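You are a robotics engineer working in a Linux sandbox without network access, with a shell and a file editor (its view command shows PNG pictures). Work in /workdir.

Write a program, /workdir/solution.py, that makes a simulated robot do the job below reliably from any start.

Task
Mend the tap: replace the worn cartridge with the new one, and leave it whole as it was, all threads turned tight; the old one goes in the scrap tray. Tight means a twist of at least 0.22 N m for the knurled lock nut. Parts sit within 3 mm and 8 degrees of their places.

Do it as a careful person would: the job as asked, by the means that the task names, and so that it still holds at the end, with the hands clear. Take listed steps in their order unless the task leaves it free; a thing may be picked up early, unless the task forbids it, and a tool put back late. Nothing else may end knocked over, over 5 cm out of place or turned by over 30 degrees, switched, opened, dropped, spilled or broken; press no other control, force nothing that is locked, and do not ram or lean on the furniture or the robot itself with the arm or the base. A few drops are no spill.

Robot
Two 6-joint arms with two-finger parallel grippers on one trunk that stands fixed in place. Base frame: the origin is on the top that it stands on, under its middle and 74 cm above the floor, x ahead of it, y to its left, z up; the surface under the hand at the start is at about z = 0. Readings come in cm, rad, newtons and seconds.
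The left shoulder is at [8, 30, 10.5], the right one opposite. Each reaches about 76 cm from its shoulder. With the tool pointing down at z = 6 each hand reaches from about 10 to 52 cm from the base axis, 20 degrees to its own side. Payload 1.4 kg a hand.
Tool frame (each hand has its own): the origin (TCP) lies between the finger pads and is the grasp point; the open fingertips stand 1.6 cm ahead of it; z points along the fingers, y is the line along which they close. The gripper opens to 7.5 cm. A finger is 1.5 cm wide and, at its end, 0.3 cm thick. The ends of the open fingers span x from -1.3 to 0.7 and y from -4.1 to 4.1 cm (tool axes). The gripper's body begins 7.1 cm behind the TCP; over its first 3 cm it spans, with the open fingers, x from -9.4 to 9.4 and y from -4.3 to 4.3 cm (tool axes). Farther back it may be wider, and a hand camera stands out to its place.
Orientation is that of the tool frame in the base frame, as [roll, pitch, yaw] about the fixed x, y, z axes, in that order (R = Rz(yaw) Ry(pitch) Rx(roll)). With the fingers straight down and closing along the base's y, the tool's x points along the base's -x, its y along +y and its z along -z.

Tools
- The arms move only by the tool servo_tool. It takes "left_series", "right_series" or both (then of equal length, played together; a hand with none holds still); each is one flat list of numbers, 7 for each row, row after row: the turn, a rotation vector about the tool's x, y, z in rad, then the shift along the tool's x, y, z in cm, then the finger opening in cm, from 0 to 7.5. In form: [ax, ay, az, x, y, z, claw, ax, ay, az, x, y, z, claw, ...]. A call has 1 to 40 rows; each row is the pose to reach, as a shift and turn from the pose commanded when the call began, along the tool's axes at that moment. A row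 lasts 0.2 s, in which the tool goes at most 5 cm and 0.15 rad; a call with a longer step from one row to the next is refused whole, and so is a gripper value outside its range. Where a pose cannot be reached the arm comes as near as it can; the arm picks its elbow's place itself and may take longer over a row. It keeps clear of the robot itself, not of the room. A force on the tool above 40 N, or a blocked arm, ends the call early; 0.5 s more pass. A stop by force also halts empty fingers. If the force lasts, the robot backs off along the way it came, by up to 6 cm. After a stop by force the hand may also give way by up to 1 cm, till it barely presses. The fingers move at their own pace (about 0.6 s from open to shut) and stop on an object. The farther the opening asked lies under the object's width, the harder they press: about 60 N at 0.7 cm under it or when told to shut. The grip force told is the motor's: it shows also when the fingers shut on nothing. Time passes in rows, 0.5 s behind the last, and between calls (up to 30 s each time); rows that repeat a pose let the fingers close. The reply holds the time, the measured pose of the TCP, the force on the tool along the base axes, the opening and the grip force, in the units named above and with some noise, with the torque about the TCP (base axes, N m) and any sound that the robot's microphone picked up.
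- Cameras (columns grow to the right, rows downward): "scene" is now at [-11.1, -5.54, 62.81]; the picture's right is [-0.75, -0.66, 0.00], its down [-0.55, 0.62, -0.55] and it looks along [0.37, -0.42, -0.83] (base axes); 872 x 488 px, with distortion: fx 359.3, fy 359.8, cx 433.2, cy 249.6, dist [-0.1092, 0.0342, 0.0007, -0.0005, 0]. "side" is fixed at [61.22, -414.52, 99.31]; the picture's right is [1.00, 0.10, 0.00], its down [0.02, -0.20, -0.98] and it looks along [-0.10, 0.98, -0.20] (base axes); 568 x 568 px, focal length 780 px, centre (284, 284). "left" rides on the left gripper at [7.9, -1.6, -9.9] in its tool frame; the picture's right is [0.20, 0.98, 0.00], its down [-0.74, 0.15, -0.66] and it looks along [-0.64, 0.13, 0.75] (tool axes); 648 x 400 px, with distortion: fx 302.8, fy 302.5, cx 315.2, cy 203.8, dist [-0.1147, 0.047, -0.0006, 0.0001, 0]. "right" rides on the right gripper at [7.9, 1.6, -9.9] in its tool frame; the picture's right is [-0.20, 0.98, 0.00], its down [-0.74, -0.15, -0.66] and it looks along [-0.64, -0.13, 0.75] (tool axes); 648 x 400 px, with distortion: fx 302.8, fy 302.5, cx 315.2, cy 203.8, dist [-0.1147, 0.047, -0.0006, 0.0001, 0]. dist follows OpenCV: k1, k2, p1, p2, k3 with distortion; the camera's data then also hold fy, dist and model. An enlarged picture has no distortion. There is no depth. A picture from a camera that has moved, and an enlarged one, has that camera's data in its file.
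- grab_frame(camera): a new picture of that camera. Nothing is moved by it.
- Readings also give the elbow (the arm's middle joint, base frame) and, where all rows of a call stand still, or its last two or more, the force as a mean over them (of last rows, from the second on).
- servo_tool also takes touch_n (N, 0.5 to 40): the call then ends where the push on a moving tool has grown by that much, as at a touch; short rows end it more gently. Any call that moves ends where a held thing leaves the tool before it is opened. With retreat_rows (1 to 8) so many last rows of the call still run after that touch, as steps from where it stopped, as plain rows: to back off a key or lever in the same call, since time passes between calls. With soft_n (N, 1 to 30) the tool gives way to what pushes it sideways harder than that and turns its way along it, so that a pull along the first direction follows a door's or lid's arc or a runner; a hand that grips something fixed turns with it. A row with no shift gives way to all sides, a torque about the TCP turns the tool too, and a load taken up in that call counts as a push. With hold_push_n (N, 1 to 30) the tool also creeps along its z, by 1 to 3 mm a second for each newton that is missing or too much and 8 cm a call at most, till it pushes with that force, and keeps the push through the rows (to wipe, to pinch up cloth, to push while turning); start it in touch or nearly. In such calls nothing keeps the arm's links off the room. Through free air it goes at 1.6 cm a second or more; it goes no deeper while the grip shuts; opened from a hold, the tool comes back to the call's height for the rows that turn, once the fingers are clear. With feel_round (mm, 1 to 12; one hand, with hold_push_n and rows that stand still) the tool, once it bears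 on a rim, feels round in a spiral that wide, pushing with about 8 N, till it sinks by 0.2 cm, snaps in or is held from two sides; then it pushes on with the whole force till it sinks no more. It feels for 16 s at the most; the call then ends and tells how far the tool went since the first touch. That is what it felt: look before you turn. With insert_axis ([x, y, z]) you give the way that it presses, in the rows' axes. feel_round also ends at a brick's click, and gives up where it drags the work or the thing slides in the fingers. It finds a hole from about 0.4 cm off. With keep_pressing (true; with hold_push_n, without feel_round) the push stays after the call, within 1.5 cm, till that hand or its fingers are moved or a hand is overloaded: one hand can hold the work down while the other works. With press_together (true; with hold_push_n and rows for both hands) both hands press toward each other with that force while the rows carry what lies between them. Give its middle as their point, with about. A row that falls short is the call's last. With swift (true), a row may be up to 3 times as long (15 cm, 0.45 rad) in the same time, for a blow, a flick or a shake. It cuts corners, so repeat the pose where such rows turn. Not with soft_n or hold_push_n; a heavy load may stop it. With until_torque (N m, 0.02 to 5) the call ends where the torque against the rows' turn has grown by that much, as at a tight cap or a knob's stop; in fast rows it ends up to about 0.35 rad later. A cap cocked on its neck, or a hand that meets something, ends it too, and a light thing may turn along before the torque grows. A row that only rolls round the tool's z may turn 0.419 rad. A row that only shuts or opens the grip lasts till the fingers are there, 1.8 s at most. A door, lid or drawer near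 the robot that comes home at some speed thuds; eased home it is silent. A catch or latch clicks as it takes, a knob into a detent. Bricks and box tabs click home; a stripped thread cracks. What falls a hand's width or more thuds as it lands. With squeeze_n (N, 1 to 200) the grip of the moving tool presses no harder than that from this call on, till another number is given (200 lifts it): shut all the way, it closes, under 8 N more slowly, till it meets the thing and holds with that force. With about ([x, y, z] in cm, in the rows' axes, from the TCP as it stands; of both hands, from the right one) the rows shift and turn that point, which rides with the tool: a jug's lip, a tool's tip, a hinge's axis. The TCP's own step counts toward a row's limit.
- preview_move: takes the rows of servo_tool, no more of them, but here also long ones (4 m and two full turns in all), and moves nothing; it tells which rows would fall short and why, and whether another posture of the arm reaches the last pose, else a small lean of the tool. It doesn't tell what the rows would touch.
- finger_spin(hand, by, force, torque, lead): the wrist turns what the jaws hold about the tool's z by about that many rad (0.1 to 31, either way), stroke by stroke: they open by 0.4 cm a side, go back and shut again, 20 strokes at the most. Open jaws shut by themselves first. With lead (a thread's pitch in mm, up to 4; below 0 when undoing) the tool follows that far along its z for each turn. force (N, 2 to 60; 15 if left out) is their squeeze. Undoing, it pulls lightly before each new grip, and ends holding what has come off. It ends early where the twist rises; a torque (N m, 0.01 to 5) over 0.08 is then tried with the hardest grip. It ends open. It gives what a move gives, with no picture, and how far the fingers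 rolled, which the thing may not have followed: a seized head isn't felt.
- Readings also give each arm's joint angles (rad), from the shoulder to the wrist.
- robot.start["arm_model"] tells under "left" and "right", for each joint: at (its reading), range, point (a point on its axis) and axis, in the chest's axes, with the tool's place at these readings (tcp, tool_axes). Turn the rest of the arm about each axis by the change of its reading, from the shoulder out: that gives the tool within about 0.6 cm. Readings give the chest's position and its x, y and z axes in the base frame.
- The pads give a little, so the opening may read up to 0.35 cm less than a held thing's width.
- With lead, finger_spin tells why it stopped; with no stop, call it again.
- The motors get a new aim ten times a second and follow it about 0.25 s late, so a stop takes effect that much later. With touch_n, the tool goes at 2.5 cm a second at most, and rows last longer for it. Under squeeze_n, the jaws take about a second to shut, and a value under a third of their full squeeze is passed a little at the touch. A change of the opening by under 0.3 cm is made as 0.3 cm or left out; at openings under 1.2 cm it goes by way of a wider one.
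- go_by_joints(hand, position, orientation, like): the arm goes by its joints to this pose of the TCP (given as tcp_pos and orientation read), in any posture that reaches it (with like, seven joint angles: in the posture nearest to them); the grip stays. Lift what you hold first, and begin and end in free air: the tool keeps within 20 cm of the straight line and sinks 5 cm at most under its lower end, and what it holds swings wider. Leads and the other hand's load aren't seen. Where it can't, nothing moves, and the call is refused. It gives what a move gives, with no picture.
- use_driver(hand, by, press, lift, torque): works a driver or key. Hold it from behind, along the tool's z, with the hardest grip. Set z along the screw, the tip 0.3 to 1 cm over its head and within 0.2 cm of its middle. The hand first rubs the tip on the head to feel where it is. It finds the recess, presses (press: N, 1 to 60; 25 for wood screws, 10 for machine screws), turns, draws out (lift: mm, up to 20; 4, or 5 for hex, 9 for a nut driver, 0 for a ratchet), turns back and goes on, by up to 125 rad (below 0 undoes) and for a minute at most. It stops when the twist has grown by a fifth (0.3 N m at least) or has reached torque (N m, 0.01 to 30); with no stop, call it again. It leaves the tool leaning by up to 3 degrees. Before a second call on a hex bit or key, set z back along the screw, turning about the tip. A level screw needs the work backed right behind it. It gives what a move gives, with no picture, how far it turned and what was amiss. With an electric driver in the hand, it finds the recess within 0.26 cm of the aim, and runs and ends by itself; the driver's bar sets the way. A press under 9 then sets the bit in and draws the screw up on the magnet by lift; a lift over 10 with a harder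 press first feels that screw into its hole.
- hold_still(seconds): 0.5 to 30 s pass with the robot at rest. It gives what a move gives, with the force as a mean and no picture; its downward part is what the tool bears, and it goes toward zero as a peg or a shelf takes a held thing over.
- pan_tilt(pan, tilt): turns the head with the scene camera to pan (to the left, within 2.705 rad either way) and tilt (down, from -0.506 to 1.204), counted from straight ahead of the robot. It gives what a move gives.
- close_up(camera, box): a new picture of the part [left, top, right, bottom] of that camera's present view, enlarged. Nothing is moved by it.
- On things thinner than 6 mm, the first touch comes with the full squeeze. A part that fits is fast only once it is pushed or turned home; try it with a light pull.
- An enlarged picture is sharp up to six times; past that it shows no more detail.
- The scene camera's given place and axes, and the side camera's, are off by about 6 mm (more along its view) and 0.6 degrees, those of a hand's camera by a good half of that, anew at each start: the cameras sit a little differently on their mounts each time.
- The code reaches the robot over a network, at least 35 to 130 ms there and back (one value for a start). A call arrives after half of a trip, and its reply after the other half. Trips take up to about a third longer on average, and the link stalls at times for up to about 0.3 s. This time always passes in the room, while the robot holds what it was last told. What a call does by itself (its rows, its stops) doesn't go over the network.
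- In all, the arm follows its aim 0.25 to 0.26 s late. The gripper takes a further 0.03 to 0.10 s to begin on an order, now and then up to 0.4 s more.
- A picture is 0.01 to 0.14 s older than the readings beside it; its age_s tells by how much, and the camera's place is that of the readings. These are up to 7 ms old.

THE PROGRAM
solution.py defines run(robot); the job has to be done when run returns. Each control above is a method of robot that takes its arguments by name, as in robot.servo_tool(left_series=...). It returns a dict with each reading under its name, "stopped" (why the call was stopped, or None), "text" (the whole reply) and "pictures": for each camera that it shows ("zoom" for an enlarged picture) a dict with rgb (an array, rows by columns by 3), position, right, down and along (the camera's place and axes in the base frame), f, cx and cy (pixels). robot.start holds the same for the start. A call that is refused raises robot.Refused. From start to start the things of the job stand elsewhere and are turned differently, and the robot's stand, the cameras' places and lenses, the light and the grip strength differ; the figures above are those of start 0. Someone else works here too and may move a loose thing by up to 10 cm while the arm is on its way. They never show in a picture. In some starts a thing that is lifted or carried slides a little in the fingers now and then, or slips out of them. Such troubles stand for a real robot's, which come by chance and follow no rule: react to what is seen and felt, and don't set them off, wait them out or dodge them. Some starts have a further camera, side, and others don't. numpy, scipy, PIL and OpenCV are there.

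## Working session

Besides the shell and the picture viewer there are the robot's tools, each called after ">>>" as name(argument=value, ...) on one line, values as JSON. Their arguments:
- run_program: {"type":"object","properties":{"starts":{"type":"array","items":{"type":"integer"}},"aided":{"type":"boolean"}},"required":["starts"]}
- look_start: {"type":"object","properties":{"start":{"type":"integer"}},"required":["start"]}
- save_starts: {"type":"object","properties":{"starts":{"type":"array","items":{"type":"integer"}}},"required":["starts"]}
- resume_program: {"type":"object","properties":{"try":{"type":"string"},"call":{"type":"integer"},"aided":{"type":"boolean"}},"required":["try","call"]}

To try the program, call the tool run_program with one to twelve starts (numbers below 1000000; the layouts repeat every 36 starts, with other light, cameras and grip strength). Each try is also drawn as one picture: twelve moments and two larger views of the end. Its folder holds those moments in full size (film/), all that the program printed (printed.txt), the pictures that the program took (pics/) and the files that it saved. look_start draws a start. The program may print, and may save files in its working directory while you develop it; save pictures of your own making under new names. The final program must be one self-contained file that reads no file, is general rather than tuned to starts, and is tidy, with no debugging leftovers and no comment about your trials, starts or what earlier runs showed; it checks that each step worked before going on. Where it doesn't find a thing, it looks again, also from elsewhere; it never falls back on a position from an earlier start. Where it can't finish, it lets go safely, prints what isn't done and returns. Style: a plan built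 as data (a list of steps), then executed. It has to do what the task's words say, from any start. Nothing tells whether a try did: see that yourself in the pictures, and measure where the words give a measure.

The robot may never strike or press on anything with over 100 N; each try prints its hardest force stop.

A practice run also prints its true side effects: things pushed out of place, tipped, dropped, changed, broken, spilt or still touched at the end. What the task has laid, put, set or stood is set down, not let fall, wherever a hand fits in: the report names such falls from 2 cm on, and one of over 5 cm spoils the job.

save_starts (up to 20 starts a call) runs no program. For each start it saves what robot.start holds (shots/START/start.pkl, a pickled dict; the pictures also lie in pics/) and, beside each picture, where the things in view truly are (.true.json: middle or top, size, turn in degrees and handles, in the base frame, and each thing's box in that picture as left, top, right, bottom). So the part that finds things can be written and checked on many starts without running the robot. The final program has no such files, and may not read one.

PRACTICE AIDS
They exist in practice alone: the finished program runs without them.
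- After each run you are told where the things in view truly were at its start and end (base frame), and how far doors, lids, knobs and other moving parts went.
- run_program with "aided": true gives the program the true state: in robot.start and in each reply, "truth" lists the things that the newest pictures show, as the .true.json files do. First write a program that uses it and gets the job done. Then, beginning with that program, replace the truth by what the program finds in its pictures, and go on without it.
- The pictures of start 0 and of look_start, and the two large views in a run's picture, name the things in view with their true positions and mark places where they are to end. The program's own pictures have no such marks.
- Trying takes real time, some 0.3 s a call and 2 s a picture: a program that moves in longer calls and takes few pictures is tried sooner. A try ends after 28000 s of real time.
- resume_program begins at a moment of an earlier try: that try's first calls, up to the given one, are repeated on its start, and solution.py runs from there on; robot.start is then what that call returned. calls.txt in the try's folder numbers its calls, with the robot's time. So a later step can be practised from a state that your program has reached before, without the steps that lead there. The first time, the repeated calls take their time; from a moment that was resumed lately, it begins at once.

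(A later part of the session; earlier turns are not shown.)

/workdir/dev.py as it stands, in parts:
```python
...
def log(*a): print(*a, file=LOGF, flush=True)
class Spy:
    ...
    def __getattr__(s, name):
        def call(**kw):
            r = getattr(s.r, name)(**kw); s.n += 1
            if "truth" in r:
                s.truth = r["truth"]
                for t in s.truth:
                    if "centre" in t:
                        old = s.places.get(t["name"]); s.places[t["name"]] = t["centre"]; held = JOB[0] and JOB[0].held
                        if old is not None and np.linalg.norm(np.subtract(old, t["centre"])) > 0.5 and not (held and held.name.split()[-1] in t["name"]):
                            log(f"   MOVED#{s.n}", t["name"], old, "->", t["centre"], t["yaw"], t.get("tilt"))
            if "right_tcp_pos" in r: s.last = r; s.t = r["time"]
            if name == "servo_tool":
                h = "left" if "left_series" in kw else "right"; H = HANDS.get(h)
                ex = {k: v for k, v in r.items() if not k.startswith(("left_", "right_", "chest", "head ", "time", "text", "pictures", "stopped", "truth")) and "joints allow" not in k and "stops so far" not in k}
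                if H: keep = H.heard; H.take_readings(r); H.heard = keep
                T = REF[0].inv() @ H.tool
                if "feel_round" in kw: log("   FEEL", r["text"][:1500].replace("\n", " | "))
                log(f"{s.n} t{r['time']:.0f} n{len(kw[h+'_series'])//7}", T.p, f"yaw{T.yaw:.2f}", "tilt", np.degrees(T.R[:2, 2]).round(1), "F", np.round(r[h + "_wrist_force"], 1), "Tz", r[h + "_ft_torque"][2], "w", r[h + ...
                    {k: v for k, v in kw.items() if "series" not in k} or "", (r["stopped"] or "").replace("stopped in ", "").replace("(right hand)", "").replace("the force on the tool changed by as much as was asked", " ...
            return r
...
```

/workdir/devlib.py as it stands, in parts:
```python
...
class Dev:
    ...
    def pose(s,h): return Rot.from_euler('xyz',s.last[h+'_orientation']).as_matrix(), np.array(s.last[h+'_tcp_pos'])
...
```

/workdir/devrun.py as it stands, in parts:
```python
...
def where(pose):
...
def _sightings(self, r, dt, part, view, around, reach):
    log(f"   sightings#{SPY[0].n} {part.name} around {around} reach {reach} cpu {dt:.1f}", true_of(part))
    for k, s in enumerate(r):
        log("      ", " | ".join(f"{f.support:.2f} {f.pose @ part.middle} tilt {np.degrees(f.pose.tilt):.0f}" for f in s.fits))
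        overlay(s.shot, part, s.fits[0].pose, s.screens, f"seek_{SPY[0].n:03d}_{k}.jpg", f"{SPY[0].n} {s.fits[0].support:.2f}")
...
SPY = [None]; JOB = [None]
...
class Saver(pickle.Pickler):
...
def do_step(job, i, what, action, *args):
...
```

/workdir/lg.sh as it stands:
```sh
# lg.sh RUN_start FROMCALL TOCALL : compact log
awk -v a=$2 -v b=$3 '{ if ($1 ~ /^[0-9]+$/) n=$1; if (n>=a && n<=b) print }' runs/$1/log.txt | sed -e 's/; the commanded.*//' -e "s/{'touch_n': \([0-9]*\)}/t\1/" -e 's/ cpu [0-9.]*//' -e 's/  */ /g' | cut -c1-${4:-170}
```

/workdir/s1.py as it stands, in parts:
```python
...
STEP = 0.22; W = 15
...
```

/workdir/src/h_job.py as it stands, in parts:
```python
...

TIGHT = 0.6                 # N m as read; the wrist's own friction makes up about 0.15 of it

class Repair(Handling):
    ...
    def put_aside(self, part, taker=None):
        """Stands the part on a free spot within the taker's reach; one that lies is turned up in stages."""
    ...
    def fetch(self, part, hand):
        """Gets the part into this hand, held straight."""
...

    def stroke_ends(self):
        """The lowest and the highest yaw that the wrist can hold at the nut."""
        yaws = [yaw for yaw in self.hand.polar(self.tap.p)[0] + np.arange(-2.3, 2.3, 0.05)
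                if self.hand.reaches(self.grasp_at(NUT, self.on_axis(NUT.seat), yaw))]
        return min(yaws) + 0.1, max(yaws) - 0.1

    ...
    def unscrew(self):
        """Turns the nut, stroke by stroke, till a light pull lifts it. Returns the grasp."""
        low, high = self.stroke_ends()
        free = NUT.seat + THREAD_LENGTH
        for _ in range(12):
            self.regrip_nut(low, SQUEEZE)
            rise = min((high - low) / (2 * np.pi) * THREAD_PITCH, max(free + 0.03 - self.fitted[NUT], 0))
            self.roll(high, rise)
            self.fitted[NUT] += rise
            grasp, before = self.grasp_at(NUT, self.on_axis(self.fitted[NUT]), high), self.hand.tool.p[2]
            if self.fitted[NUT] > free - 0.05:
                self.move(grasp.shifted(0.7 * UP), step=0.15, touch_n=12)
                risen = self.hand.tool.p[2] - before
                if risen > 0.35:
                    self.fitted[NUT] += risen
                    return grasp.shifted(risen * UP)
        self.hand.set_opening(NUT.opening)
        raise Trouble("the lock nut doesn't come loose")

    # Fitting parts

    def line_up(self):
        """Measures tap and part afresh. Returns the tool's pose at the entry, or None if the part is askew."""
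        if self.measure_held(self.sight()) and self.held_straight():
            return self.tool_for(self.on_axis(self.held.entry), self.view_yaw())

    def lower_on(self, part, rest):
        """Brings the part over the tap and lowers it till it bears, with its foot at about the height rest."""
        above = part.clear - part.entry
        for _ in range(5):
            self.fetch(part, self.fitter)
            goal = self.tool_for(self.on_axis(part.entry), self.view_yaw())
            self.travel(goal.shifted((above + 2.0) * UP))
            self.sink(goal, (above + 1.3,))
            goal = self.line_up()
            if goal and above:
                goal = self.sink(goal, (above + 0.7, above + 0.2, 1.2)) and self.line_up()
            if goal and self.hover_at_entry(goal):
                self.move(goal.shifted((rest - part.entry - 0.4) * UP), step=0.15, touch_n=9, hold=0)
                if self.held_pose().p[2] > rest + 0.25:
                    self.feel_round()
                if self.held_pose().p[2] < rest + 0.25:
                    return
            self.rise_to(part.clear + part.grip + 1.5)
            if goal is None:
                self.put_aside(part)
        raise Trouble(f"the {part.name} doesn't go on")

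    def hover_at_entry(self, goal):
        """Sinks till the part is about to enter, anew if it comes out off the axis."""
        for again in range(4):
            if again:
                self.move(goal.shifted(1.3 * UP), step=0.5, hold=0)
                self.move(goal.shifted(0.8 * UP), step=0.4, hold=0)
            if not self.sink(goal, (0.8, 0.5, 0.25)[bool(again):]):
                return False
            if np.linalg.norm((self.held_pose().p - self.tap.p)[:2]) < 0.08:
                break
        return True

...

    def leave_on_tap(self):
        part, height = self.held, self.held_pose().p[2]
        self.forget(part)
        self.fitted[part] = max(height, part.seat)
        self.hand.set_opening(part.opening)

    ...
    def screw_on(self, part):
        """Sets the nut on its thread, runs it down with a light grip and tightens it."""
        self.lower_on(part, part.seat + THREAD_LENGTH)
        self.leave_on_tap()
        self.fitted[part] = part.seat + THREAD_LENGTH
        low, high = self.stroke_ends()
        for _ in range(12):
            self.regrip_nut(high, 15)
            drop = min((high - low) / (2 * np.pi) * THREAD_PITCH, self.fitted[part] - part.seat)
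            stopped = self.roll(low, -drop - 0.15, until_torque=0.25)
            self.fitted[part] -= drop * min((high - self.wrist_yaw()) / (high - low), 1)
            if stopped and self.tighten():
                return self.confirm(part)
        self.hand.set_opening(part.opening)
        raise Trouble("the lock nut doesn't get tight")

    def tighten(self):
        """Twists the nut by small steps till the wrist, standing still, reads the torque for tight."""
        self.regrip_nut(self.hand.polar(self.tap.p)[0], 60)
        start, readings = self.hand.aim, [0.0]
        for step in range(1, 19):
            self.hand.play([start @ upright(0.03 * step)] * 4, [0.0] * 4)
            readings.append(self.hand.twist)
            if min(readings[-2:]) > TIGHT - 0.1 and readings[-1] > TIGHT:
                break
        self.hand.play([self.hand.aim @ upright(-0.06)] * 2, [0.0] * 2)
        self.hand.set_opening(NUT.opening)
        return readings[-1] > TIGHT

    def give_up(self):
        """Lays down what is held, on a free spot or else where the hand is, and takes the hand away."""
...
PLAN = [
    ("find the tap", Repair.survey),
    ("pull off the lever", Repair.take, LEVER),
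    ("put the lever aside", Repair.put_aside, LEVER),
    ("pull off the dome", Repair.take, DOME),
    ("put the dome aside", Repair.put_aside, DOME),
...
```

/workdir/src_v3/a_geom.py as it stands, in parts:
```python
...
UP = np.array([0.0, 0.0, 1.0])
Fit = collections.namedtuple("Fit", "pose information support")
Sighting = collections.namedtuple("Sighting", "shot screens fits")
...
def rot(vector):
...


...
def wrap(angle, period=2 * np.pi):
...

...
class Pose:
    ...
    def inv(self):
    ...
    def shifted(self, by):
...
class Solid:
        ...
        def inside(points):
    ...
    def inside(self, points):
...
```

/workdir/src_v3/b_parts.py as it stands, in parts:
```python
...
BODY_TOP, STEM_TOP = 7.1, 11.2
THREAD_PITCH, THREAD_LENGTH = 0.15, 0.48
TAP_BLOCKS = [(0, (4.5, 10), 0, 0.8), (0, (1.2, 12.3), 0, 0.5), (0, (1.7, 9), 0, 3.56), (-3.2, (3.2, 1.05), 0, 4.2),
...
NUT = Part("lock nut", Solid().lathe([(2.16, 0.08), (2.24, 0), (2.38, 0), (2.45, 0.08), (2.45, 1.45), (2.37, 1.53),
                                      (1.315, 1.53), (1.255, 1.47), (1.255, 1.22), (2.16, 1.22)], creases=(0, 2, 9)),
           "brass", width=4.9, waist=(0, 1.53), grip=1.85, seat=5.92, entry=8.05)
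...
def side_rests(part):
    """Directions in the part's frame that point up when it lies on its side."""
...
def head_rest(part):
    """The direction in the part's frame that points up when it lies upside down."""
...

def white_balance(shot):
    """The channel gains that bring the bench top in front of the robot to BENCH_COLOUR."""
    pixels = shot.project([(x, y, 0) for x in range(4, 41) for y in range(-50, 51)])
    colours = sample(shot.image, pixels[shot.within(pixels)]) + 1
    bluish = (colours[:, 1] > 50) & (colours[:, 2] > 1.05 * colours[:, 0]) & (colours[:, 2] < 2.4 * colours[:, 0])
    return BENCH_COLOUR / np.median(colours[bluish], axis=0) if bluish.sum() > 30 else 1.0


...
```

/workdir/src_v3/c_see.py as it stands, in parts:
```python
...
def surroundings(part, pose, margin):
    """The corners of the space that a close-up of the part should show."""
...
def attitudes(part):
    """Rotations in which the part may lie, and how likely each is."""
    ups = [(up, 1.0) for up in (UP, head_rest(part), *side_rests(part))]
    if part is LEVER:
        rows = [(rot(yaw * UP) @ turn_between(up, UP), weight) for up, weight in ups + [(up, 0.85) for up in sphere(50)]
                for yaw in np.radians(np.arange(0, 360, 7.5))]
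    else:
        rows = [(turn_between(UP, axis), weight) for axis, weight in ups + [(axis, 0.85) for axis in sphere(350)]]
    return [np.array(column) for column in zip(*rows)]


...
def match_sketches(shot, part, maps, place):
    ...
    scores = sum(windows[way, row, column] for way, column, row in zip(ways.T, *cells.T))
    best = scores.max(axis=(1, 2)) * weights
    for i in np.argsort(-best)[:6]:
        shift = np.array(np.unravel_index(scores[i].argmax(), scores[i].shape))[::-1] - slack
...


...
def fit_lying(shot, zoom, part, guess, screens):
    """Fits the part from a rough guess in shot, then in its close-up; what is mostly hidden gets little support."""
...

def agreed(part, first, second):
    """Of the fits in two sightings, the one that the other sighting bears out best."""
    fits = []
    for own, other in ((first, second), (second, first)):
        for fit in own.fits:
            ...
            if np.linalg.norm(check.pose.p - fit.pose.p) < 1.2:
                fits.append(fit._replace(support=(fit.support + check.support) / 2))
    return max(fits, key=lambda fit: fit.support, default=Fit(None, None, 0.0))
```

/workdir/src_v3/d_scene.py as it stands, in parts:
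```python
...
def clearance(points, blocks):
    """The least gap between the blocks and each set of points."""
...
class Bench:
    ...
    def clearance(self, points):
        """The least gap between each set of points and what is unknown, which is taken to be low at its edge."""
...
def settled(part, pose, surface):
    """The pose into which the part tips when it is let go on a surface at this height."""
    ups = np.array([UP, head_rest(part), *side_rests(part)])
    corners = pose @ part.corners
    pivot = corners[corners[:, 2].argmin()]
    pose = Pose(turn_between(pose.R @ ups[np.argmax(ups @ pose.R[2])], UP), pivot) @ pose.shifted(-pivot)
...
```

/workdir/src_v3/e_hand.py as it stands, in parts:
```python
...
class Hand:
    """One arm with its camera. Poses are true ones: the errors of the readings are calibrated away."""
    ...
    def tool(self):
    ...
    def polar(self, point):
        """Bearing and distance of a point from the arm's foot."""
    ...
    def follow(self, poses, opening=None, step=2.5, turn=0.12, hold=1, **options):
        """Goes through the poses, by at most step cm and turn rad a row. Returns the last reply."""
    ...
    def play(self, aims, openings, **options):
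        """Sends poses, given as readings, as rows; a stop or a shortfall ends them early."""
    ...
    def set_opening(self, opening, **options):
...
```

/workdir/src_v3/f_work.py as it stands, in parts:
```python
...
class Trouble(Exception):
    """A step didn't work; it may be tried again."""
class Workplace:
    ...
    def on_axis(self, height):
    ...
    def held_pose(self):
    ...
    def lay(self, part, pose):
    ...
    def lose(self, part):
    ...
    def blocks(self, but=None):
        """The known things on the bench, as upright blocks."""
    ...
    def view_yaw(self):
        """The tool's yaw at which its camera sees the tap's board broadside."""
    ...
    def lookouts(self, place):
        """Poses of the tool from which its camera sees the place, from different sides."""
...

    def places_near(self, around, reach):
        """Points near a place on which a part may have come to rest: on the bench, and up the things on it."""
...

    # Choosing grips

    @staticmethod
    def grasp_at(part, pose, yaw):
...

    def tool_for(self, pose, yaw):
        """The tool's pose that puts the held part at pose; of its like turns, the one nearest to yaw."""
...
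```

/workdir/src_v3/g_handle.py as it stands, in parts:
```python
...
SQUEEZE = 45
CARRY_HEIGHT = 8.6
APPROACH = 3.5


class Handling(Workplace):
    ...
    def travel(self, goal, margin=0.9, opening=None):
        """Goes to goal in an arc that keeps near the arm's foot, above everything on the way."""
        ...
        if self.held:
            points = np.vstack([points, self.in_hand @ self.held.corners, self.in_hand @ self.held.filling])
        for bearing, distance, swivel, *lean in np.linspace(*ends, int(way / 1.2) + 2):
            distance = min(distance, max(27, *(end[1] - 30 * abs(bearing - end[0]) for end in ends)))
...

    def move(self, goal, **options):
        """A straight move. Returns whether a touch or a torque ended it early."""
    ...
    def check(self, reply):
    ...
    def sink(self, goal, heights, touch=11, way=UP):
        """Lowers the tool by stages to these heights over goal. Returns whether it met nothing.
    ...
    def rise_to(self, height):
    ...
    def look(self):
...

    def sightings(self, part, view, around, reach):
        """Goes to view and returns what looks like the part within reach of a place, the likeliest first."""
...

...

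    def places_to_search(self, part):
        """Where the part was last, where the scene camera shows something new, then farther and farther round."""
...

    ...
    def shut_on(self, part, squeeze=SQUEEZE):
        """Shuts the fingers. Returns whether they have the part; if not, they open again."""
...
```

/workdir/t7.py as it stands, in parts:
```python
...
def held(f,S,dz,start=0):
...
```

```bash
cd /workdir && cp src_v3/h_job.py src/h_job.py && python3 - <<'E'
p='src/h_job.py'; s=open(p).read()
def rep(a,b,cnt=1):
    global s
    assert s.count(a)>=1,a
    s=s.replace(a,b)
old=s[s.index("    def lower_on(self"):s.index("    def hover_at_entry")]
rep(old,'''    def lower_on(self, part, rest):
        """Brings the part over the tap and lowers it till it bears, with its foot at about the height rest.

        After each miss it is aimed a little differently, along a spiral."""
        above = part.clear - part.entry
        for miss in range(10):
            self.fetch(part, self.fitter)
            goal = self.tool_for(self.on_axis(part.entry), self.view_yaw())
            self.travel(goal.shifted((above + 2.0) * UP))
            self.sink(goal, (above + 1.3,))
            goal = self.line_up()
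            if goal and above:
                goal = self.sink(goal, (above + 0.7, above + 0.2, 1.2)) and self.line_up()
            if goal and self.enter(goal.shifted(rot(2.4 * miss * UP) @ (0.05 * np.sqrt(miss), 0, 0)), rest):
                return
            self.rise_to(part.clear + part.grip + 1.5)
            if goal is None:
                self.put_aside(part)
        self.put_aside(part)
        raise Trouble(f"the {part.name} doesn't go on")

''')
old=s[s.index("    def hover_at_entry"):s.index("    def leave_on_tap")]
rep(old,'''    def enter(self, goal, rest):
        """Sinks to the entry, anew if the part comes out off its aim, and on. Returns whether it got down to rest."""
        for again in range(4):
            if again:
                self.move(goal.shifted(1.3 * UP), step=0.5, hold=0)
                self.move(goal.shifted(0.8 * UP), step=0.4, hold=0)
            if not self.sink(goal, (0.8, 0.5, 0.25)[bool(again):]):
                return False
            if np.linalg.norm((self.held_pose().p - goal @ self.in_hand.p)[:2]) < 0.08:
                break
        self.move(goal.shifted((rest - self.held.entry - 0.4) * UP), step=0.15, touch_n=9, hold=0)
        return self.held_pose().p[2] < rest + 0.25

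''')
old=s[s.index("    def stroke_ends"):s.index("    def leave_on_tap") if 0 else s.index("    # Fitting parts")]
rep(old,'''    def swivel(self):
        """The tool's yaw against the bearing of the tap."""
        return wrap(self.hand.tool.yaw - self.hand.polar(self.tap.p)[0])

    def grasp_nut(self, swivel, rise=0.0):
        return self.grasp_at(NUT, self.on_axis(self.fitted[NUT] + rise), self.hand.polar(self.tap.p)[0] + swivel)

    def roll(self, swivel, rise=0.0, **options):
        """Turns the tool about the nut's axis to this swivel, rising by rise cm on the way."""
        start = self.swivel()
        poses = [self.grasp_nut(start + t * (swivel - start), t * rise)
                 for t in np.linspace(0, 1, int(abs(swivel - start) / 0.25) + 2)]
        return self.check(self.hand.follow(poses, **{"turn": 0.14, "hold": 0, **options}))

    def regrip_nut(self, swivel, squeeze):
        self.hand.set_opening(NUT.opening)
        self.roll(swivel, turn=0.25, swift=True)
        if not self.shut_on(NUT, squeeze):
            self.lose(NUT)
            raise Trouble("the fingers missed the lock nut")

    def unscrew(self):
        """Turns the nut, stroke by stroke, till a light pull lifts it. Returns the grasp."""
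        free = NUT.seat + THREAD_LENGTH
        for _ in range(STROKES):
            self.regrip_nut(-STROKE / 2, SQUEEZE)
            rise = np.clip(free + 0.03 - self.fitted[NUT], 0, STROKE * THREAD_LEAD)
            self.roll(STROKE / 2, rise)
            self.fitted[NUT] += rise
            if self.fitted[NUT] > free - 0.05:
                before = self.hand.tool.p[2]
                self.move(self.grasp_nut(STROKE / 2, 0.7), step=0.15, touch_n=12)
                if self.hand.tool.p[2] > before + 0.35:
                    self.fitted[NUT] += self.hand.tool.p[2] - before
                    return self.grasp_nut(STROKE / 2)
        self.hand.set_opening(NUT.opening)
        raise Trouble("the lock nut doesn't come loose")

''')
old=s[s.index("        low, high = self.stroke_ends()\n        for _ in range(12):\n            self.regrip_nut(high"):s.index("            if stopped and self.tighten")]
rep(old,'''        for _ in range(STROKES):
            self.regrip_nut(STROKE / 2, 15)
            stopped = self.roll(-STROKE / 2, -STROKE * THREAD_LEAD - 0.15, until_torque=0.25)
            self.fitted[part] = max(self.fitted[part] - (STROKE / 2 - self.swivel()) * THREAD_LEAD, part.seat)
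''')
rep("self.regrip_nut(self.hand.polar(self.tap.p)[0], 60)","self.regrip_nut(0.0, 60)")
rep('''TIGHT = 0.6 ''','''STROKE, STROKES = 2.6, 18   # rad that the nut is turned by between two grips, and how often at most
TIGHT = 0.6 ''')
open(p,'w').write(s)
p='src/b_parts.py'; s=open(p).read()
rep("THREAD_PITCH, THREAD_LENGTH = 0.15, 0.48","THREAD_LEAD, THREAD_LENGTH = 0.15 / (2 * np.pi), 0.48")
open(p,'w').write(s)
p='src/g_handle.py'; s=open(p).read()
rep('''            points = np.vstack([points, self.in_hand @ self.held.corners, self.in_hand @ self.held.filling])
''','''            load = self.in_hand @ np.vstack([self.held.corners, self.held.filling])
            points = np.vstack([points, load + SLIDE * UP])
''')
rep("APPROACH = 3.5\n","APPROACH = 3.5\nSLIDE = 1.2                 # room left under a carried part, in case it slides in the fingers\n")
open(p,'w').write(s)
E
grep -n "THREAD_PITCH\|wrist_yaw\|stroke_ends" src/*.py dev.py; sed -n '/def travel/,/raise Trouble/p' src/g_handle.py
```

```text
    def travel(self, goal, margin=0.9, opening=None):
        """Goes to goal in an arc that keeps near the arm's foot, above everything on the way."""
        hand, start, ends = self.hand, self.hand.tool, []
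        for pose in (start, goal):
            bearing, distance = hand.polar(pose.p)
            ends.append(np.r_[bearing, distance, wrap(pose.yaw - bearing), rotvec(pointing_down(pose.yaw).R.T @ pose.R)])
        way = np.linalg.norm(goal.p[:2] - start.p[:2]) + 9 * np.linalg.norm((ends[1] - ends[0])[2:])
        points, blocks, path, heights = hand_points(max(hand.width, opening or 0)), self.blocks(), [], []
        if self.held:
            load = self.in_hand @ np.vstack([self.held.corners, self.held.filling])
            points = np.vstack([points, load + SLIDE * UP])
        for bearing, distance, swivel, *lean in np.linspace(*ends, int(way / 1.2) + 2):
            distance = min(distance, max(27, *(end[1] - 30 * abs(bearing - end[0]) for end in ends)))
            path.append(pointing_down(bearing + swivel, hand.at_polar(bearing, distance, 0)) @ Pose(rot(lean)))
            beside, above = np.hstack([gaps(path[-1] @ points, block) for block in blocks])
            floor = CARRY_HEIGHT - (path[-1] @ points)[:, 2].min() if way > 3 else min(start.p[2], goal.p[2])
            heights.append(max(floor, margin - above[beside < 1.6].min(initial=99)))
        heights = maximum_filter1d(np.maximum(heights, np.linspace(start.p[2], goal.p[2], len(path))), 3)
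        heights = np.minimum(np.maximum.accumulate(heights), np.maximum.accumulate(heights[::-1])[::-1])
        poses = [pose.shifted(z * UP) for pose, z in zip(path, heights)] + [goal]
        if self.check(hand.follow(poses, opening, turn=0.14)):
            raise Trouble("the hand met something on its way")
```

```bash
cd /workdir && python3 - <<'E'
p='src/g_handle.py'; s=open(p).read()
def rep(a,b):
    global s
    assert s.count(a)==1,a
    s=s.replace(a,b)
rep('''            load = self.in_hand @ np.vstack([self.held.corners, self.held.filling])
            points = np.vstack([points, load + SLIDE * UP])
''','''            points = np.vstack([points, self.in_hand @ self.held.corners, self.in_hand @ self.held.filling])
            margin += SLIDE
''')
open(p,'w').write(s)
E
ls runs/023_start19/ | grep -E 'seek|state_15' | tr '\n' ' '; sh lg.sh 023_start19 355 400 230 | grep -vE '^[0-9]+ t|see#' | head -50
```

```text
seek_362_0.jpg seek_365_0.jpg seek_373_0.jpg seek_373_1.jpg seek_380_0.jpg seek_380_1.jpg seek_383_0.jpg seek_387_0.jpg seek_387_1.jpg seek_391_0.jpg seek_391_1.jpg seek_394_0.jpg seek_397_0.jpg state_15_355.pkl  fit#358 lever sup 0.05 tap [ 5.89 -18.69 0.17] yaw -2.7 tilt 0.0 | tool [-0.27 -0.26 7.41] [ 0.1 -0.3] moved 0.36
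 fit#359 lever sup 0.06 tap [ 4.73 -20.68 0.39] yaw -3.8 tilt 0.0 | tool [ 0.98 -2.2 7.2 ] [ 0.1 -0.4] moved 2.43
 sightings#362 lever around [ 24.54 -27.38 0. ] reach 14 TRUE [18.4, -26.4, 1.9] yaw -87.0 tilt 0
 0.79 [ 23.3 -19.38 5.1 ] tilt 62 | 0.59 [ 21.63 -19.57 7.52] tilt 76 | 0.54 [ 20.44 -18.39 6.44] tilt 115 | 0.50 [ 21.26 -17.4 7.03] tilt 31
 sightings#365 lever around [ 23.3 -19.38 5.1 ] reach 3.5 TRUE [18.4, -26.4, 1.9] yaw -87.0 tilt 0
 0.74 [ 20.46 -16.54 6.21] tilt 95 | 0.73 [ 21.25 -16.46 7.16] tilt 95 | 0.46 [ 23.05 -15.9 4.35] tilt 66 | 0.46 [ 21.44 -17.59 5.42] tilt 10
 bear_out True [ 20.46 -16.54 6.21] [-4.05 -9.22 9.16] yaw -86.1 tilt 95.4 TRUE [18.4, -26.4, 1.9] yaw -87.0 tilt 0
 grasp lever at [ 18.28 -15.48 10.07] swivel 0.79 lean [ 2. 27.] grip angle 68
 fit#368 lever sup 0.56 tap [-4.03 -9.81 8.51] yaw -89.9 tilt 91.7 | tool [3.19 0.56 6.74] [-55. -1.9] moved 0.88
 fit#369 lever sup 0.49 tap [-4.37 -9.85 7.87] yaw -87.9 tilt 92.0 | tool [3.04 0.97 7.31] [-55.1 -0.1] moved 1.47
 sightings#373 lever around [ 20.46 -16.54 0. ] reach 14 TRUE [18.4, -26.4, 1.9] yaw -87.0 tilt 0
 0.74 [ 21.74 -16.82 7.68] tilt 113 | 0.67 [ 21.48 -18.88 6.59] tilt 75 | 0.60 [ 22.52 -17.24 7.13] tilt 72 | 0.47 [ 23.03 -16.63 5.6 ] tilt 117
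 0.59 [ 22.64 -12.86 2.91] tilt 110 | 0.44 [ 22.56 -12.44 2.41] tilt 86 | 0.31 [ 21.58 -13.42 6.06] tilt 1 | 0.26 [ 22.23 -14.16 4.97] tilt 80
 sightings#380 lever around [ 21.74 -16.82 7.68] reach 3.5 TRUE [18.4, -26.4, 1.9] yaw -87.0 tilt 0
 0.56 [ 21.57 -14.37 5.23] tilt 120 | 0.53 [ 21.02 -14.91 6.33] tilt 61 | 0.48 [ 21.4 -14.52 5.57] tilt 56 | 0.47 [ 22.58 -15.87 4.59] tilt 66
 0.52 [ 21.53 -17.44 4.31] tilt 3 | 0.43 [ 22.42 -17.86 2.47] tilt 1 | 0.39 [ 20.77 -17.27 6.09] tilt 4 | 0.36 [ 21.14 -17.39 7.28] tilt 73
 sightings#383 lever around [ 21.74 -16.82 7.68] reach 3.5 TRUE [18.4, -26.4, 1.9] yaw -87.0 tilt 0
 0.72 [ 24.05 -16.76 8.74] tilt 96 | 0.67 [ 21.68 -16.84 8.76] tilt 95 | 0.54 [ 24.03 -17.2 7.92] tilt 95 | 0.53 [ 21.54 -15.61 7.25] tilt 97
 bear_out False TRUE [18.4, -26.4, 1.9] yaw -87.0 tilt 0
 sightings#387 lever around [ 22.64 -12.86 2.91] reach 3.5 TRUE [18.4, -26.4, 1.9] yaw -87.0 tilt 0
 0.81 [ 26.46 -11.9 14.02] tilt 46 | 0.78 [ 26.17 -12.69 14.05] tilt 46 | 0.69 [ 26.18 -12.36 13.81] tilt 87 | 0.63 [ 26.28 -10.97 13.93] tilt 101
 0.47 [ 21.65 -13.8 5.42] tilt 118 | 0.47 [ 20.98 -15.18 6.63] tilt 107 | 0.45 [ 21.47 -15.31 5.62] tilt 104 | 0.45 [ 21.89 -13.99 5. ] tilt 60
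 sightings#391 lever around [ 22.64 -12.86 2.91] reach 3.5 TRUE [18.4, -26.4, 1.9] yaw -87.0 tilt 0
 0.79 [ 22.04 -16.98 7. ] tilt 83 | 0.40 [ 24.72 -16.52 5.94] tilt 93 | 0.00 [ 24.71 -13.91 2.97] tilt 92 | 0.00 [ 25.25 -13.84 3.02] tilt 91
 0.61 [ 22.08 -12.82 5.6 ] tilt 91 | 0.46 [ 23.29 -13.67 6.72] tilt 5 | 0.43 [ 23.31 -14.15 7.03] tilt 0 | 0.38 [ 24.36 -13.2 5.75] tilt 85
 bear_out False TRUE [18.4, -26.4, 1.9] yaw -87.0 tilt 0
 sightings#394 lever around [ 20.46 -16.54 0. ] reach 14 TRUE [18.4, -26.4, 1.9] yaw -87.0 tilt 0
 0.91 [ 17.46 -25.54 1.48] tilt 1 | 0.86 [ 17.31 -25.45 1.74] tilt 1 | 0.66 [ 18.31 -26.46 -0.57] tilt 16 | 0.63 [ 16.23 -25.17 5.66] tilt 72
 sightings#397 lever around [ 17.46 -25.54 1.48] reach 3.5 TRUE [18.4, -26.4, 1.9] yaw -87.0 tilt 0
 0.88 [ 17.3 -25.38 1.7 ] tilt 0 | 0.82 [ 17.3 -25.38 1.69] tilt 0 | 0.69 [ 17.37 -25.28 1.42] tilt 4 | 0.57 [ 17.36 -24.89 0.37] tilt 166
 bear_out True [ 17.41 -25.54 1.41] [ -1.35 -16.48 -0.5 ] yaw 2.1 tilt 0.0 TRUE [18.4, -26.4, 1.9] yaw -87.0 tilt 0
 grasp lever at [ 20.93 -25.43 1.7 ] swivel -0.68 lean [-0. -0.] grip angle 0
 fit#400 lever sup 0.94 tap [ -1.68 -16.36 -0.26] yaw 2.2 tilt 0.3 | tool [0.37 0.21 7.78] [-0.5 -0.5] moved 0.42
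 grasp lever at [ 20.61 -25.31 1.94] swivel -0.69 lean [ 0. -0.] grip angle 0
```

```bash
cd /workdir && python3 - <<'E'
def rep(a,b):
    global s
    assert s.count(a)==1,a
    s=s.replace(a,b)
p='src/f_work.py'; s=open(p).read()
rep('''    # Choosing grips
''','''    def plausibility(self, part, pose):
        """How likely it is that the part has come to rest so: flat on the bench, or else low down against something."""
        points = pose @ part.filling
        apart = 1 - np.mean(np.any([solid.inside(place.inv() @ points) for place, solid in self.screens(part)[1:]], axis=0))
        if abs((pose @ part.corners)[:, 2].min()) < 1.3 and np.max(flat_rests(part) @ pose.R[2]) > np.cos(0.2):
            return apart
        propped = clearance(points, self.blocks(but=part)) < 1.2
        return apart * (0.92 - 0.015 * points[:, 2].mean()) * (1 if propped else 0.75)

    # Choosing grips
''')
open(p,'w').write(s)
p='src/b_parts.py'; s=open(p).read()
rep('''def white_balance''','''def flat_rests(part):
    return np.array([UP, head_rest(part), *side_rests(part)])


def white_balance''')
open(p,'w').write(s)
p='src/d_scene.py'; s=open(p).read()
rep('''    ups = np.array([UP, head_rest(part), *side_rests(part)])
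    corners = pose @ part.corners
''','''    ups, corners = flat_rests(part), pose @ part.corners
''')
open(p,'w').write(s)
p='src/c_see.py'; s=open(p).read()
rep("ups = [(up, 1.0) for up in (UP, head_rest(part), *side_rests(part))]","ups = [(up, 1.0) for up in flat_rests(part)]")
rep("best = scores.max(axis=(1, 2)) * weights\n","best = scores.max(axis=(1, 2)) * weights * (1 - 0.02 * place[2])\n")
rep('''def agreed(part, first, second):
    """Of the fits in two sightings, the one that the other sighting bears out best."""
    fits = []
''','''def agreed(part, first, second):
    """Those fits in two sightings that the other sighting bears out, with the support that both give."""
''')
rep('''                fits.append(fit._replace(support=(fit.support + check.support) / 2))
    return max(fits, key=lambda fit: fit.support, default=Fit(None, None, 0.0))''','''                yield fit._replace(support=np.sqrt(fit.support * check.support))''')
open(p,'w').write(s)
p='src/g_handle.py'; s=open(p).read()
old=s[s.index("    def sightings"):s.index("    def places_to_search")]
rep(old,'''    def merit(self, part, fit):
        return fit.support * self.plausibility(part, fit.pose)

    def sightings(self, part, view, around, reach):
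        """Goes to view and returns what looks like the part within reach of a place, the likeliest first."""
        self.travel(view, opening=7.5)
        shot, screens, merit, found = self.look(), self.screens(part), functools.partial(self.merit, part), []
        for group in likely_poses(shot, part, self.places_near(around, reach), screens):
            zoom = self.hand.zoom(shot, np.vstack([surroundings(part, pose, 0.7) for pose in group]))
            fits = sorted((fit_lying(shot, zoom, part, pose, screens) for pose in group), key=merit, reverse=True)
            if merit(fits[0]) > 0.42:
                found.append(Sighting(zoom, screens, fits[:4]))
            if merit(fits[0]) > 0.74:
                break
        return sorted(found, key=lambda sighting: -merit(sighting.fits[0]))

    def bear_out(self, part, sighting):
        """Looks from other sides at what was sighted. Returns whether it is the part, which then counts as found."""
        place, merit = sighting.fits[0].pose @ part.middle, functools.partial(self.merit, part)
        others = (view for view in self.lookouts(place)
                  if np.linalg.norm((view @ self.hand.mount).p - sighting.shot.pose.p) > 7)
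        for view in itertools.islice(others, 2):
            for second in self.sightings(part, view, place, 3.5)[:1]:
                fit, sighting = max(agreed(part, sighting, second), key=merit, default=None), second
                if fit and merit(fit) > 0.53:
                    self.lay(part, fit.pose)
                    return True
        return False

''')
open(p,'w').write(s)

p='dev.py'; s=open(p).read()
s=s.replace('''                if "feel_round" in kw: log("   FEEL", r["text"][:1500].replace("\\n", " | "))
''','')
rep('''f"{f.support:.2f} {f.pose @ part.middle} tilt''','''f"{f.support:.2f}*{self.plausibility(part, f.pose):.2f} {f.pose @ part.middle} tilt''')
s+='''
_agreed = agreed
def agreed(part, a, b):
    fits = list(_agreed(part, a, b)); J = JOB[0]
    log("      agreed", " | ".join(f"{f.support:.2f}*{J.plausibility(part, f.pose):.2f} {(f.pose @ part.middle).round(1)} t{np.degrees(f.pose.tilt):.0f}" for f in sorted(fits, key=lambda f: -J.merit(part, f))[:4]))
    return fits
_likely = likely_poses
def likely_poses(shot, part, places, screens):
    J = JOB[0]; n = SPY[0].n
    Saver(open(f"look_{n:03d}.pkl", "wb")).dump((n, {k: v for k, v in vars(shot).items() if k != "image"}, part, places, J, SPY[0].truth))
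    return _likely(shot, part, places, screens)
'''
open(p,'w').write(s)
E
cat > exp.py <<'E'
# forced drops while carrying
CHANCE = 0.3
_follow = Hand.follow
RNG = [None]; DROPS = collections.Counter(); STEP = [0]
def follow(self, poses, opening=None, **options):
    J = JOB[0]
    if J.held and options.get("turn") == 0.14 and "hold" not in options and len(poses) > 6 and DROPS[STEP[0]] < 1 and RNG[0].random() < CHANCE:
        DROPS[STEP[0]] += 1; k = RNG[0].integers(1, len(poses) + 1)
        _follow(self, poses[:k], opening, **options)
        log("   DROP", J.held.name, "from", where(J.held_pose()), J.held_pose().p)
        self.set_opening(J.held.width + 0.7); self.play([self.aim] * 3, [self.opening] * 3)
        return self.set_opening(0.0)
    return _follow(self, poses, opening, **options)
Hand.follow = follow
def experiment(job):
    RNG[0] = np.random.default_rng(int(SPY[0].start["pictures"]["scene"]["rgb"].sum()) + SEED)
    for i, step in enumerate(PLAN):
        STEP[0] = i
        Saver(open(f"state_{i:02d}_{SPY[0].n}.pkl", "wb")).dump((i, SPY[0].n, job))
        if not do_step(job, i, *step): return job.give_up()
SEED = 0
E
sh mk.sh exp
```

```text
2211 solution.py
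Traceback (most recent call last):
  File "<stdin>", line 81, in <module>
  File "<stdin>", line 3, in rep
AssertionError: f"{f.support:.2f} {f.pose @ part.middle} tilt
```

>>> run_program(starts=[0,1,3,4,5,19], aided=true)

```text
start 0: the program ran to its end; ended at 807 s after 515 calls; force stops 0; side effects: none; picture: runs/025_start0/film.png
truly, at the start (base frame, cm): new cartridge middle [33.4, -18.2, 3.8], turned 48.0 degrees; chrome dome cover middle [23.5, -10.0, 7.5], turned -90.0 degrees; tap lever middle [19.9, -10.0, 11.3], turned -90.0 degrees; scrap tray top [28.3, -34.1, 0.4], turned -109.0 degrees; scrap tray middle [28.3, -34.1, 1.4], turned -109.0 degrees; shower head carton middle [50.0, 42.0, 4.0], turned -99.0 degrees; cartridge carton middle [58.0, -41.0, 4.8], turned -99.0 degrees; leaflet middle [53.1, 3.1, 13.3], turned -79.0 degrees; shower hose carton middle [52.0, -62.0, 3.0], turned -99.0 degrees
truly, at the end (base frame, cm): new cartridge middle [23.6, -10.0, 7.4], turned 90.0 degrees; chrome dome cover middle [23.5, -10.0, 7.5], turned -60.0 degrees; tap lever middle [19.9, -10.0, 11.3], turned -90.0 degrees; worn cartridge middle [28.4, -34.2, 4.2], turned -167.0 degrees; scrap tray top [28.3, -34.1, 0.4], turned -109.0 degrees; shower head carton middle [50.0, 42.0, 4.0], turned -99.0 degrees; scrap tray middle [28.3, -34.1, 1.4], turned -109.0 degrees; leaflet middle [53.5, 3.4, 13.3], turned -77.0 degrees; shower hose carton middle [52.0, -62.0, 3.0], turned -99.0 degrees; cartridge carton middle [58.0, -41.0, 4.8], turned -99.0 degrees
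trouble: put the dome aside the dome slipped out of the fingers
trouble: put the worn cartridge in the scrap tray the worn cartridge slipped out of the fingers
trouble: put the worn cartridge in the scrap tray the worn cartridge can't be picked up

start 1: the program ran to its end; ended at 481 s after 345 calls; force stops 0; side effects: none; picture: runs/025_start1/film.png
truly, at the start (base frame, cm): new cartridge middle [34.4, -18.8, 3.8], turned -64.0 degrees; chrome dome cover middle [23.5, -10.0, 7.5], turned -90.0 degrees; tap lever middle [19.9, -10.0, 11.3], turned -90.0 degrees; scrap tray top [36.9, -31.8, 0.4], turned -25.0 degrees; scrap tray middle [36.9, -31.8, 1.4], turned -25.0 degrees; shower head carton middle [50.0, 42.0, 4.0], turned -99.0 degrees; cartridge carton middle [58.0, -41.0, 4.8], turned -99.0 degrees; leaflet middle [58.8, -3.0, 13.3], turned -88.0 degrees; shower hose carton middle [52.0, -62.0, 3.0], turned -99.0 degrees
truly, at the end (base frame, cm): new cartridge middle [34.4, -18.8, 3.8], turned -64.0 degrees; red heat limit ring middle [19.2, -5.9, 1.3], turned -59.0 degrees; knurled lock nut middle [23.5, -10.0, 6.7], turned -90.0 degrees; chrome dome cover middle [35.4, -9.8, 1.7], turned -47.0 degrees; tap lever middle [10.0, -5.9, 1.9], turned -53.0 degrees; worn cartridge middle [23.5, -10.0, 7.4], turned -90.0 degrees; scrap tray top [36.9, -31.8, 0.4], turned -25.0 degrees; shower head carton middle [50.0, 42.0, 4.0], turned -99.0 degrees; scrap tray middle [36.9, -31.8, 1.4], turned -25.0 degrees; shower hose carton middle [52.0, -62.0, 3.0], turned -99.0 degrees; cartridge carton middle [58.0, -41.0, 4.8], turned -99.0 degrees; leaflet middle [58.8, -3.0, 13.3], turned -88.0 degrees
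trouble: put the dome aside the dome slipped out of the fingers
trouble: put the red ring aside the red ring slipped out of the fingers
trouble: put the red ring aside the red ring can't be picked up
trouble: put the red ring aside the red ring can't be picked up
trouble: put the red ring aside the red ring can't be picked up
trouble: put the red ring aside the red ring can't be picked up
trouble: put the red ring aside the red ring can't be picked up
GAVE UP put the red ring aside

start 3: the program ran to its end; ended at 975 s after 613 calls; force stops 0; side effects: none; picture: runs/025_start3/film.png
truly, at the start (base frame, cm): new cartridge middle [29.8, -26.2, 3.8], turned 6.0 degrees; chrome dome cover middle [23.5, -10.0, 7.5], turned -90.0 degrees; tap lever middle [19.9, -10.0, 11.3], turned -90.0 degrees; scrap tray top [34.6, -40.2, 0.4], turned -69.0 degrees; scrap tray middle [34.6, -40.2, 1.4], turned -69.0 degrees; shower head carton middle [50.0, 42.0, 4.0], turned -99.0 degrees; cartridge carton middle [58.0, -41.0, 4.8], turned -99.0 degrees; leaflet middle [57.8, -3.0, 13.3], turned -83.0 degrees; shower hose carton middle [52.0, -62.0, 3.0], turned -99.0 degrees
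truly, at the end (base frame, cm): new cartridge middle [23.5, -10.0, 7.4], turned 90.0 degrees; chrome dome cover middle [23.5, -10.0, 7.5], turned -102.0 degrees; tap lever middle [30.3, -16.1, 1.4], turned -179.0 degrees; worn cartridge middle [34.6, -40.1, 4.2], turned -117.0 degrees; scrap tray top [34.6, -40.2, 0.4], turned -69.0 degrees; shower head carton middle [50.0, 42.0, 4.0], turned -99.0 degrees; scrap tray middle [34.6, -40.2, 1.4], turned -69.0 degrees; shower hose carton middle [52.0, -62.0, 3.0], turned -99.0 degrees; cartridge carton middle [58.0, -41.0, 4.8], turned -99.0 degrees; leaflet middle [57.8, -3.0, 13.3], turned -83.0 degrees
trouble: put the dome aside the dome slipped out of the fingers
trouble: put the lock nut aside the lock nut slipped out of the fingers
trouble: press on the lever the lever slipped out of the fingers
trouble: press on the lever the lever can't be picked up
trouble: press on the lever the lever can't be picked up
trouble: press on the lever the lever can't be picked up
trouble: press on the lever the lever can't be picked up
trouble: press on the lever the lever can't be picked up
GAVE UP press on the lever

start 4: the program ran to its end; ended at 632 s after 419 calls; force stops 0; side effects: none; picture: runs/025_start4/film.png
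truly, at the start (base frame, cm): new cartridge middle [32.8, -21.2, 3.8], turned -37.0 degrees; chrome dome cover middle [23.5, -20.0, 7.5], turned -90.0 degrees; tap lever middle [19.9, -20.0, 11.3], turned -90.0 degrees; scrap tray top [16.9, -49.6, 0.4], turned -113.0 degrees; leaflet middle [52.1, -20.7, 13.3], turned -106.0 degrees; shower head carton middle [50.0, 32.0, 4.0], turned -99.0 degrees; cartridge carton middle [58.0, -51.0, 4.8], turned -99.0 degrees; scrap tray middle [16.9, -49.6, 1.4], turned -113.0 degrees
truly, at the end (base frame, cm): new cartridge middle [23.5, -19.9, 7.4], turned -90.0 degrees; chrome dome cover middle [23.5, -20.0, 7.5], turned -91.0 degrees; tap lever middle [19.9, -20.0, 11.3], turned -90.0 degrees; worn cartridge middle [17.6, -50.4, 4.2], turned -154.0 degrees; scrap tray top [16.9, -49.6, 0.4], turned -113.0 degrees; shower head carton middle [50.0, 32.0, 4.0], turned -99.0 degrees; scrap tray middle [16.9, -49.6, 1.4], turned -113.0 degrees; cartridge carton middle [58.0, -51.0, 4.8], turned -99.0 degrees; leaflet middle [52.1, -20.7, 13.3], turned -106.0 degrees; shower hose carton middle [52.0, -72.0, 3.0], turned -99.0 degrees
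trouble: put in the new cartridge the new cartridge slipped out of the fingers
trouble: put on the red ring the red ring slipped out of the fingers

start 5: the program ran to its end; ended at 831 s after 582 calls; force stops 0; side effects: none; picture: runs/025_start5/film.png
truly, at the start (base frame, cm): new cartridge middle [28.2, -39.2, 3.8], turned -141.0 degrees; chrome dome cover middle [23.5, -20.0, 7.5], turned -90.0 degrees; tap lever middle [19.9, -20.0, 11.3], turned -90.0 degrees; scrap tray top [14.5, -53.4, 0.4], turned -62.0 degrees; shower head carton middle [50.0, 32.0, 4.0], turned -99.0 degrees; leaflet middle [57.4, -21.1, 13.3], turned -102.0 degrees; cartridge carton middle [58.0, -51.0, 4.8], turned -99.0 degrees; scrap tray middle [14.5, -53.4, 1.4], turned -62.0 degrees
truly, at the end (base frame, cm): new cartridge middle [23.5, -19.9, 7.4], turned -89.0 degrees; chrome dome cover middle [23.5, -20.0, 7.5], turned -21.0 degrees; tap lever middle [19.9, -20.0, 11.3], turned -91.0 degrees; worn cartridge middle [14.6, -53.9, 4.2], turned 163.0 degrees; scrap tray top [14.5, -53.4, 0.4], turned -62.0 degrees; shower head carton middle [50.0, 32.0, 4.0], turned -99.0 degrees; scrap tray middle [14.5, -53.4, 1.4], turned -62.0 degrees; cartridge carton middle [58.0, -51.0, 4.8], turned -99.0 degrees; shower hose carton middle [52.0, -72.0, 3.0], turned -99.0 degrees; leaflet middle [57.4, -21.1, 13.3], turned -102.0 degrees
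trouble: put the lock nut aside the lock nut slipped out of the fingers
trouble: put on the red ring the red ring slipped out of the fingers
trouble: press on the dome the dome slipped out of the fingers

start 19: the program ran to its end; ended at 678 s after 459 calls; force stops 0; side effects: none; picture: runs/025_start19/film.png
truly, at the start (base frame, cm): new cartridge middle [11.8, -13.6, 3.8], turned 75.0 degrees; chrome dome cover middle [23.5, -10.0, 7.5], turned -90.0 degrees; tap lever middle [19.9, -10.0, 11.3], turned -90.0 degrees; scrap tray top [27.2, -43.4, 0.4], turned -121.0 degrees; shower head carton middle [50.0, 42.0, 4.0], turned -99.0 degrees; scrap tray middle [27.2, -43.4, 1.4], turned -121.0 degrees; cartridge carton middle [58.0, -41.0, 4.8], turned -99.0 degrees; leaflet middle [50.0, 1.8, 13.3], turned -101.0 degrees; shower hose carton middle [52.0, -62.0, 3.0], turned -99.0 degrees
truly, at the end (base frame, cm): new cartridge middle [23.5, -10.0, 7.4], turned 90.0 degrees; chrome dome cover middle [23.5, -10.0, 7.5], turned -109.0 degrees; tap lever middle [19.9, -10.0, 11.3], turned -90.0 degrees; worn cartridge middle [27.2, -43.6, 4.2], turned -165.0 degrees; scrap tray top [27.2, -43.4, 0.4], turned -121.0 degrees; scrap tray middle [27.2, -43.4, 1.4], turned -121.0 degrees; shower head carton middle [50.0, 42.0, 4.0], turned -99.0 degrees; leaflet middle [58.2, 4.3, 13.3], turned -83.0 degrees; shower hose carton middle [52.0, -62.0, 3.0], turned -99.0 degrees; cartridge carton middle [58.0, -41.0, 4.8], turned -99.0 degrees
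trouble: put the dome aside the dome slipped out of the fingers
trouble: put the worn cartridge in the scrap tray the worn cartridge slipped out of the fingers
trouble: press on the dome the dome slipped out of the fingers
```

```bash
cd /workdir && grep -n 'f.support' dev.py | cut -c1-200; grep -E 'DROP|MOVED|!!|sightings|bear_out|grasp|spot|^       ' runs/025_start1/log.txt | sed -e 's/ cpu [0-9.]*//' -e 's/  */ /g' | cut -c1-170 | sed -n '1,46p'
```

```text
 spot lever at [13. -3.5 0. ] r 27 swivel -0.60 lean [ 0. -0.] part tilt 0 room 2.1
 spot dome at [35.5 -9.5 0. ] r 35 swivel 0.30 lean [0. 0.] part tilt 0 room 3.5
 DROP dome from [ 0.28 0.5 13.2 ] yaw 0.3 tilt 0.4 [23.94 -9.39 13.2 ]
!! TROUBLE the dome slipped out of the fingers
 spot dome at [35.5 -9.5 0. ] r 35 swivel 0.30 lean [0. 0.] part tilt 0 room 3.4
 spot red ring at [14.5 4. 0. ] r 35 swivel 0.00 lean [0. 0.] part tilt 0 room 3.3
 DROP red ring from [-4.26 4.08 11.14] yaw 31.4 tilt 0.3 [19.4 -5.82 11.14]
!! TROUBLE the red ring slipped out of the fingers
 sightings#88 red ring around [19.45 -5.82 0. ] reach 14 TRUE [19.2, -5.9, 1.3] yaw -59.0 tilt 0
 0.86 [19.6 -5.71 1.39] tilt 177 | 0.85 [19.6 -5.72 1.41] tilt 178 | 0.84 [19.6 -5.72 1.41] tilt 2 | 0.84 [19.6 -5.71 1.37] tilt 3
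 sightings#91 red ring around [19.6 -5.71 1.39] reach 3.5 TRUE [19.2, -5.9, 1.3] yaw -59.0 tilt 0
 0.87 [19.64 -5.78 1.26] tilt 177 | 0.87 [19.63 -5.78 1.26] tilt 3 | 0.87 [19.65 -5.78 1.23] tilt 3 | 0.87 [19.64 -5.77 1.24] tilt 177
 bear_out True [19.66 -5.78 1.26] [-3.99 4.13 0.79] yaw 178.0 tilt 0.0 TRUE [19.2, -5.9, 1.3] yaw -59.0 tilt 0
 grasp red ring at [19.66 -5.78 2.54] swivel 1.61 lean [-0. -0.] grip angle 0
 grasp red ring at [19.54 -5.5 2.86] swivel 1.63 lean [-0. -0.] grip angle 0
 sightings#103 red ring around [19.54 -5.5 0. ] reach 14 TRUE [19.2, -5.9, 1.3] yaw -59.0 tilt 0
 0.84 [19.77 -5.78 1.45] tilt 0 | 0.83 [19.77 -5.78 1.45] tilt 180 | 0.75 [19.74 -5.89 1.58] tilt 47 | 0.69 [19.75 -5.88 1.72] tilt 26
 sightings#106 red ring around [19.77 -5.78 1.45] reach 3.5 TRUE [19.2, -5.9, 1.3] yaw -59.0 tilt 0
 0.86 [19.69 -5.77 1.23] tilt 3 | 0.85 [19.68 -5.77 1.25] tilt 3 | 0.85 [19.68 -5.77 1.25] tilt 177 | 0.85 [19.68 -5.77 1.25] tilt 177
 bear_out True [19.7 -5.76 1.25] [-3.95 4.14 0.79] yaw -1.4 tilt 0.0 TRUE [19.2, -5.9, 1.3] yaw -59.0 tilt 0
 grasp red ring at [19.7 -5.76 2.54] swivel 1.63 lean [ 0. -0.] grip angle 0
 grasp red ring at [19.49 -5.5 2.85] swivel 1.23 lean [-0. -0.] grip angle 0
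 grasp red ring at [19.15 -5.39 2.8 ] swivel -1.40 lean [ -0. -16.] grip angle 16
 grasp red ring at [19.35 -5.46 2.9 ] swivel 1.22 lean [ 0. -0.] grip angle 0
 grasp red ring at [19.46 -5.55 2.89] swivel 1.30 lean [ 0. -0.] grip angle 0
 grasp red ring at [19.21 -5.41 2.86] swivel -1.45 lean [ -0. -12.] grip angle 12
 grasp red ring at [19.08 -5.44 2.72] swivel -1.39 lean [ -0. -16.] grip angle 16
 grasp red ring at [19.68 -5.56 2.75] swivel 1.99 lean [ 0. -12.] grip angle 12
 grasp red ring at [19.79 -5.71 2.74] swivel 1.98 lean [ 0. -12.] grip angle 12
!! TROUBLE the red ring can't be picked up
 grasp red ring at [19.52 -5.69 2.76] swivel 1.24 lean [ 0. -0.] grip angle 0
 grasp red ring at [19.42 -5.52 2.81] swivel 1.63 lean [-0. -0.] grip angle 0
 sightings#153 red ring around [19.42 -5.52 0. ] reach 14 TRUE [19.2, -5.9, 1.3] yaw -59.0 tilt 0
 0.85 [19.73 -5.74 1.38] tilt 178 | 0.85 [19.73 -5.74 1.37] tilt 2 | 0.63 [19.72 -5.8 1.59] tilt 27 | 0.56 [19.71 -5.48 1.12] tilt 161
 sightings#156 red ring around [19.73 -5.74 1.38] reach 3.5 TRUE [19.2, -5.9, 1.3] yaw -59.0 tilt 0
 0.86 [19.69 -5.77 1.25] tilt 177 | 0.86 [19.68 -5.77 1.25] tilt 3 | 0.85 [19.68 -5.76 1.26] tilt 178 | 0.84 [19.68 -5.76 1.25] tilt 3
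 bear_out True [19.7 -5.76 1.25] [-3.95 4.15 0.78] yaw 179.9 tilt 0.0 TRUE [19.2, -5.9, 1.3] yaw -59.0 tilt 0
 grasp red ring at [19.7 -5.76 2.53] swivel 1.23 lean [ 0. -0.] grip angle 0
 grasp red ring at [19.43 -5.47 2.8 ] swivel 1.23 lean [ 0. -0.] grip angle 0
 grasp red ring at [19.7 -5.5 2.78] swivel 1.97 lean [ 0. -12.] grip angle 12
 grasp red ring at [19.45 -5.67 2.74] swivel 0.84 lean [ 0. -0.] grip angle 0
 grasp red ring at [19.61 -5.6 2.83] swivel 2.00 lean [ 0. -8.] grip angle 8
 grasp red ring at [19.76 -5.62 2.78] swivel 1.99 lean [ 0. -12.] grip angle 12
 grasp red ring at [19.01 -6.18 2.56] swivel -0.22 lean [ -0. -36.] grip angle 36
 grasp red ring at [19.03 -6.03 2.74] swivel -0.26 lean [ 0. -32.] grip angle 32
 grasp red ring at [19.04 -5.12 2.79] swivel -1.84 lean [ 0. -28.] grip angle 28
```

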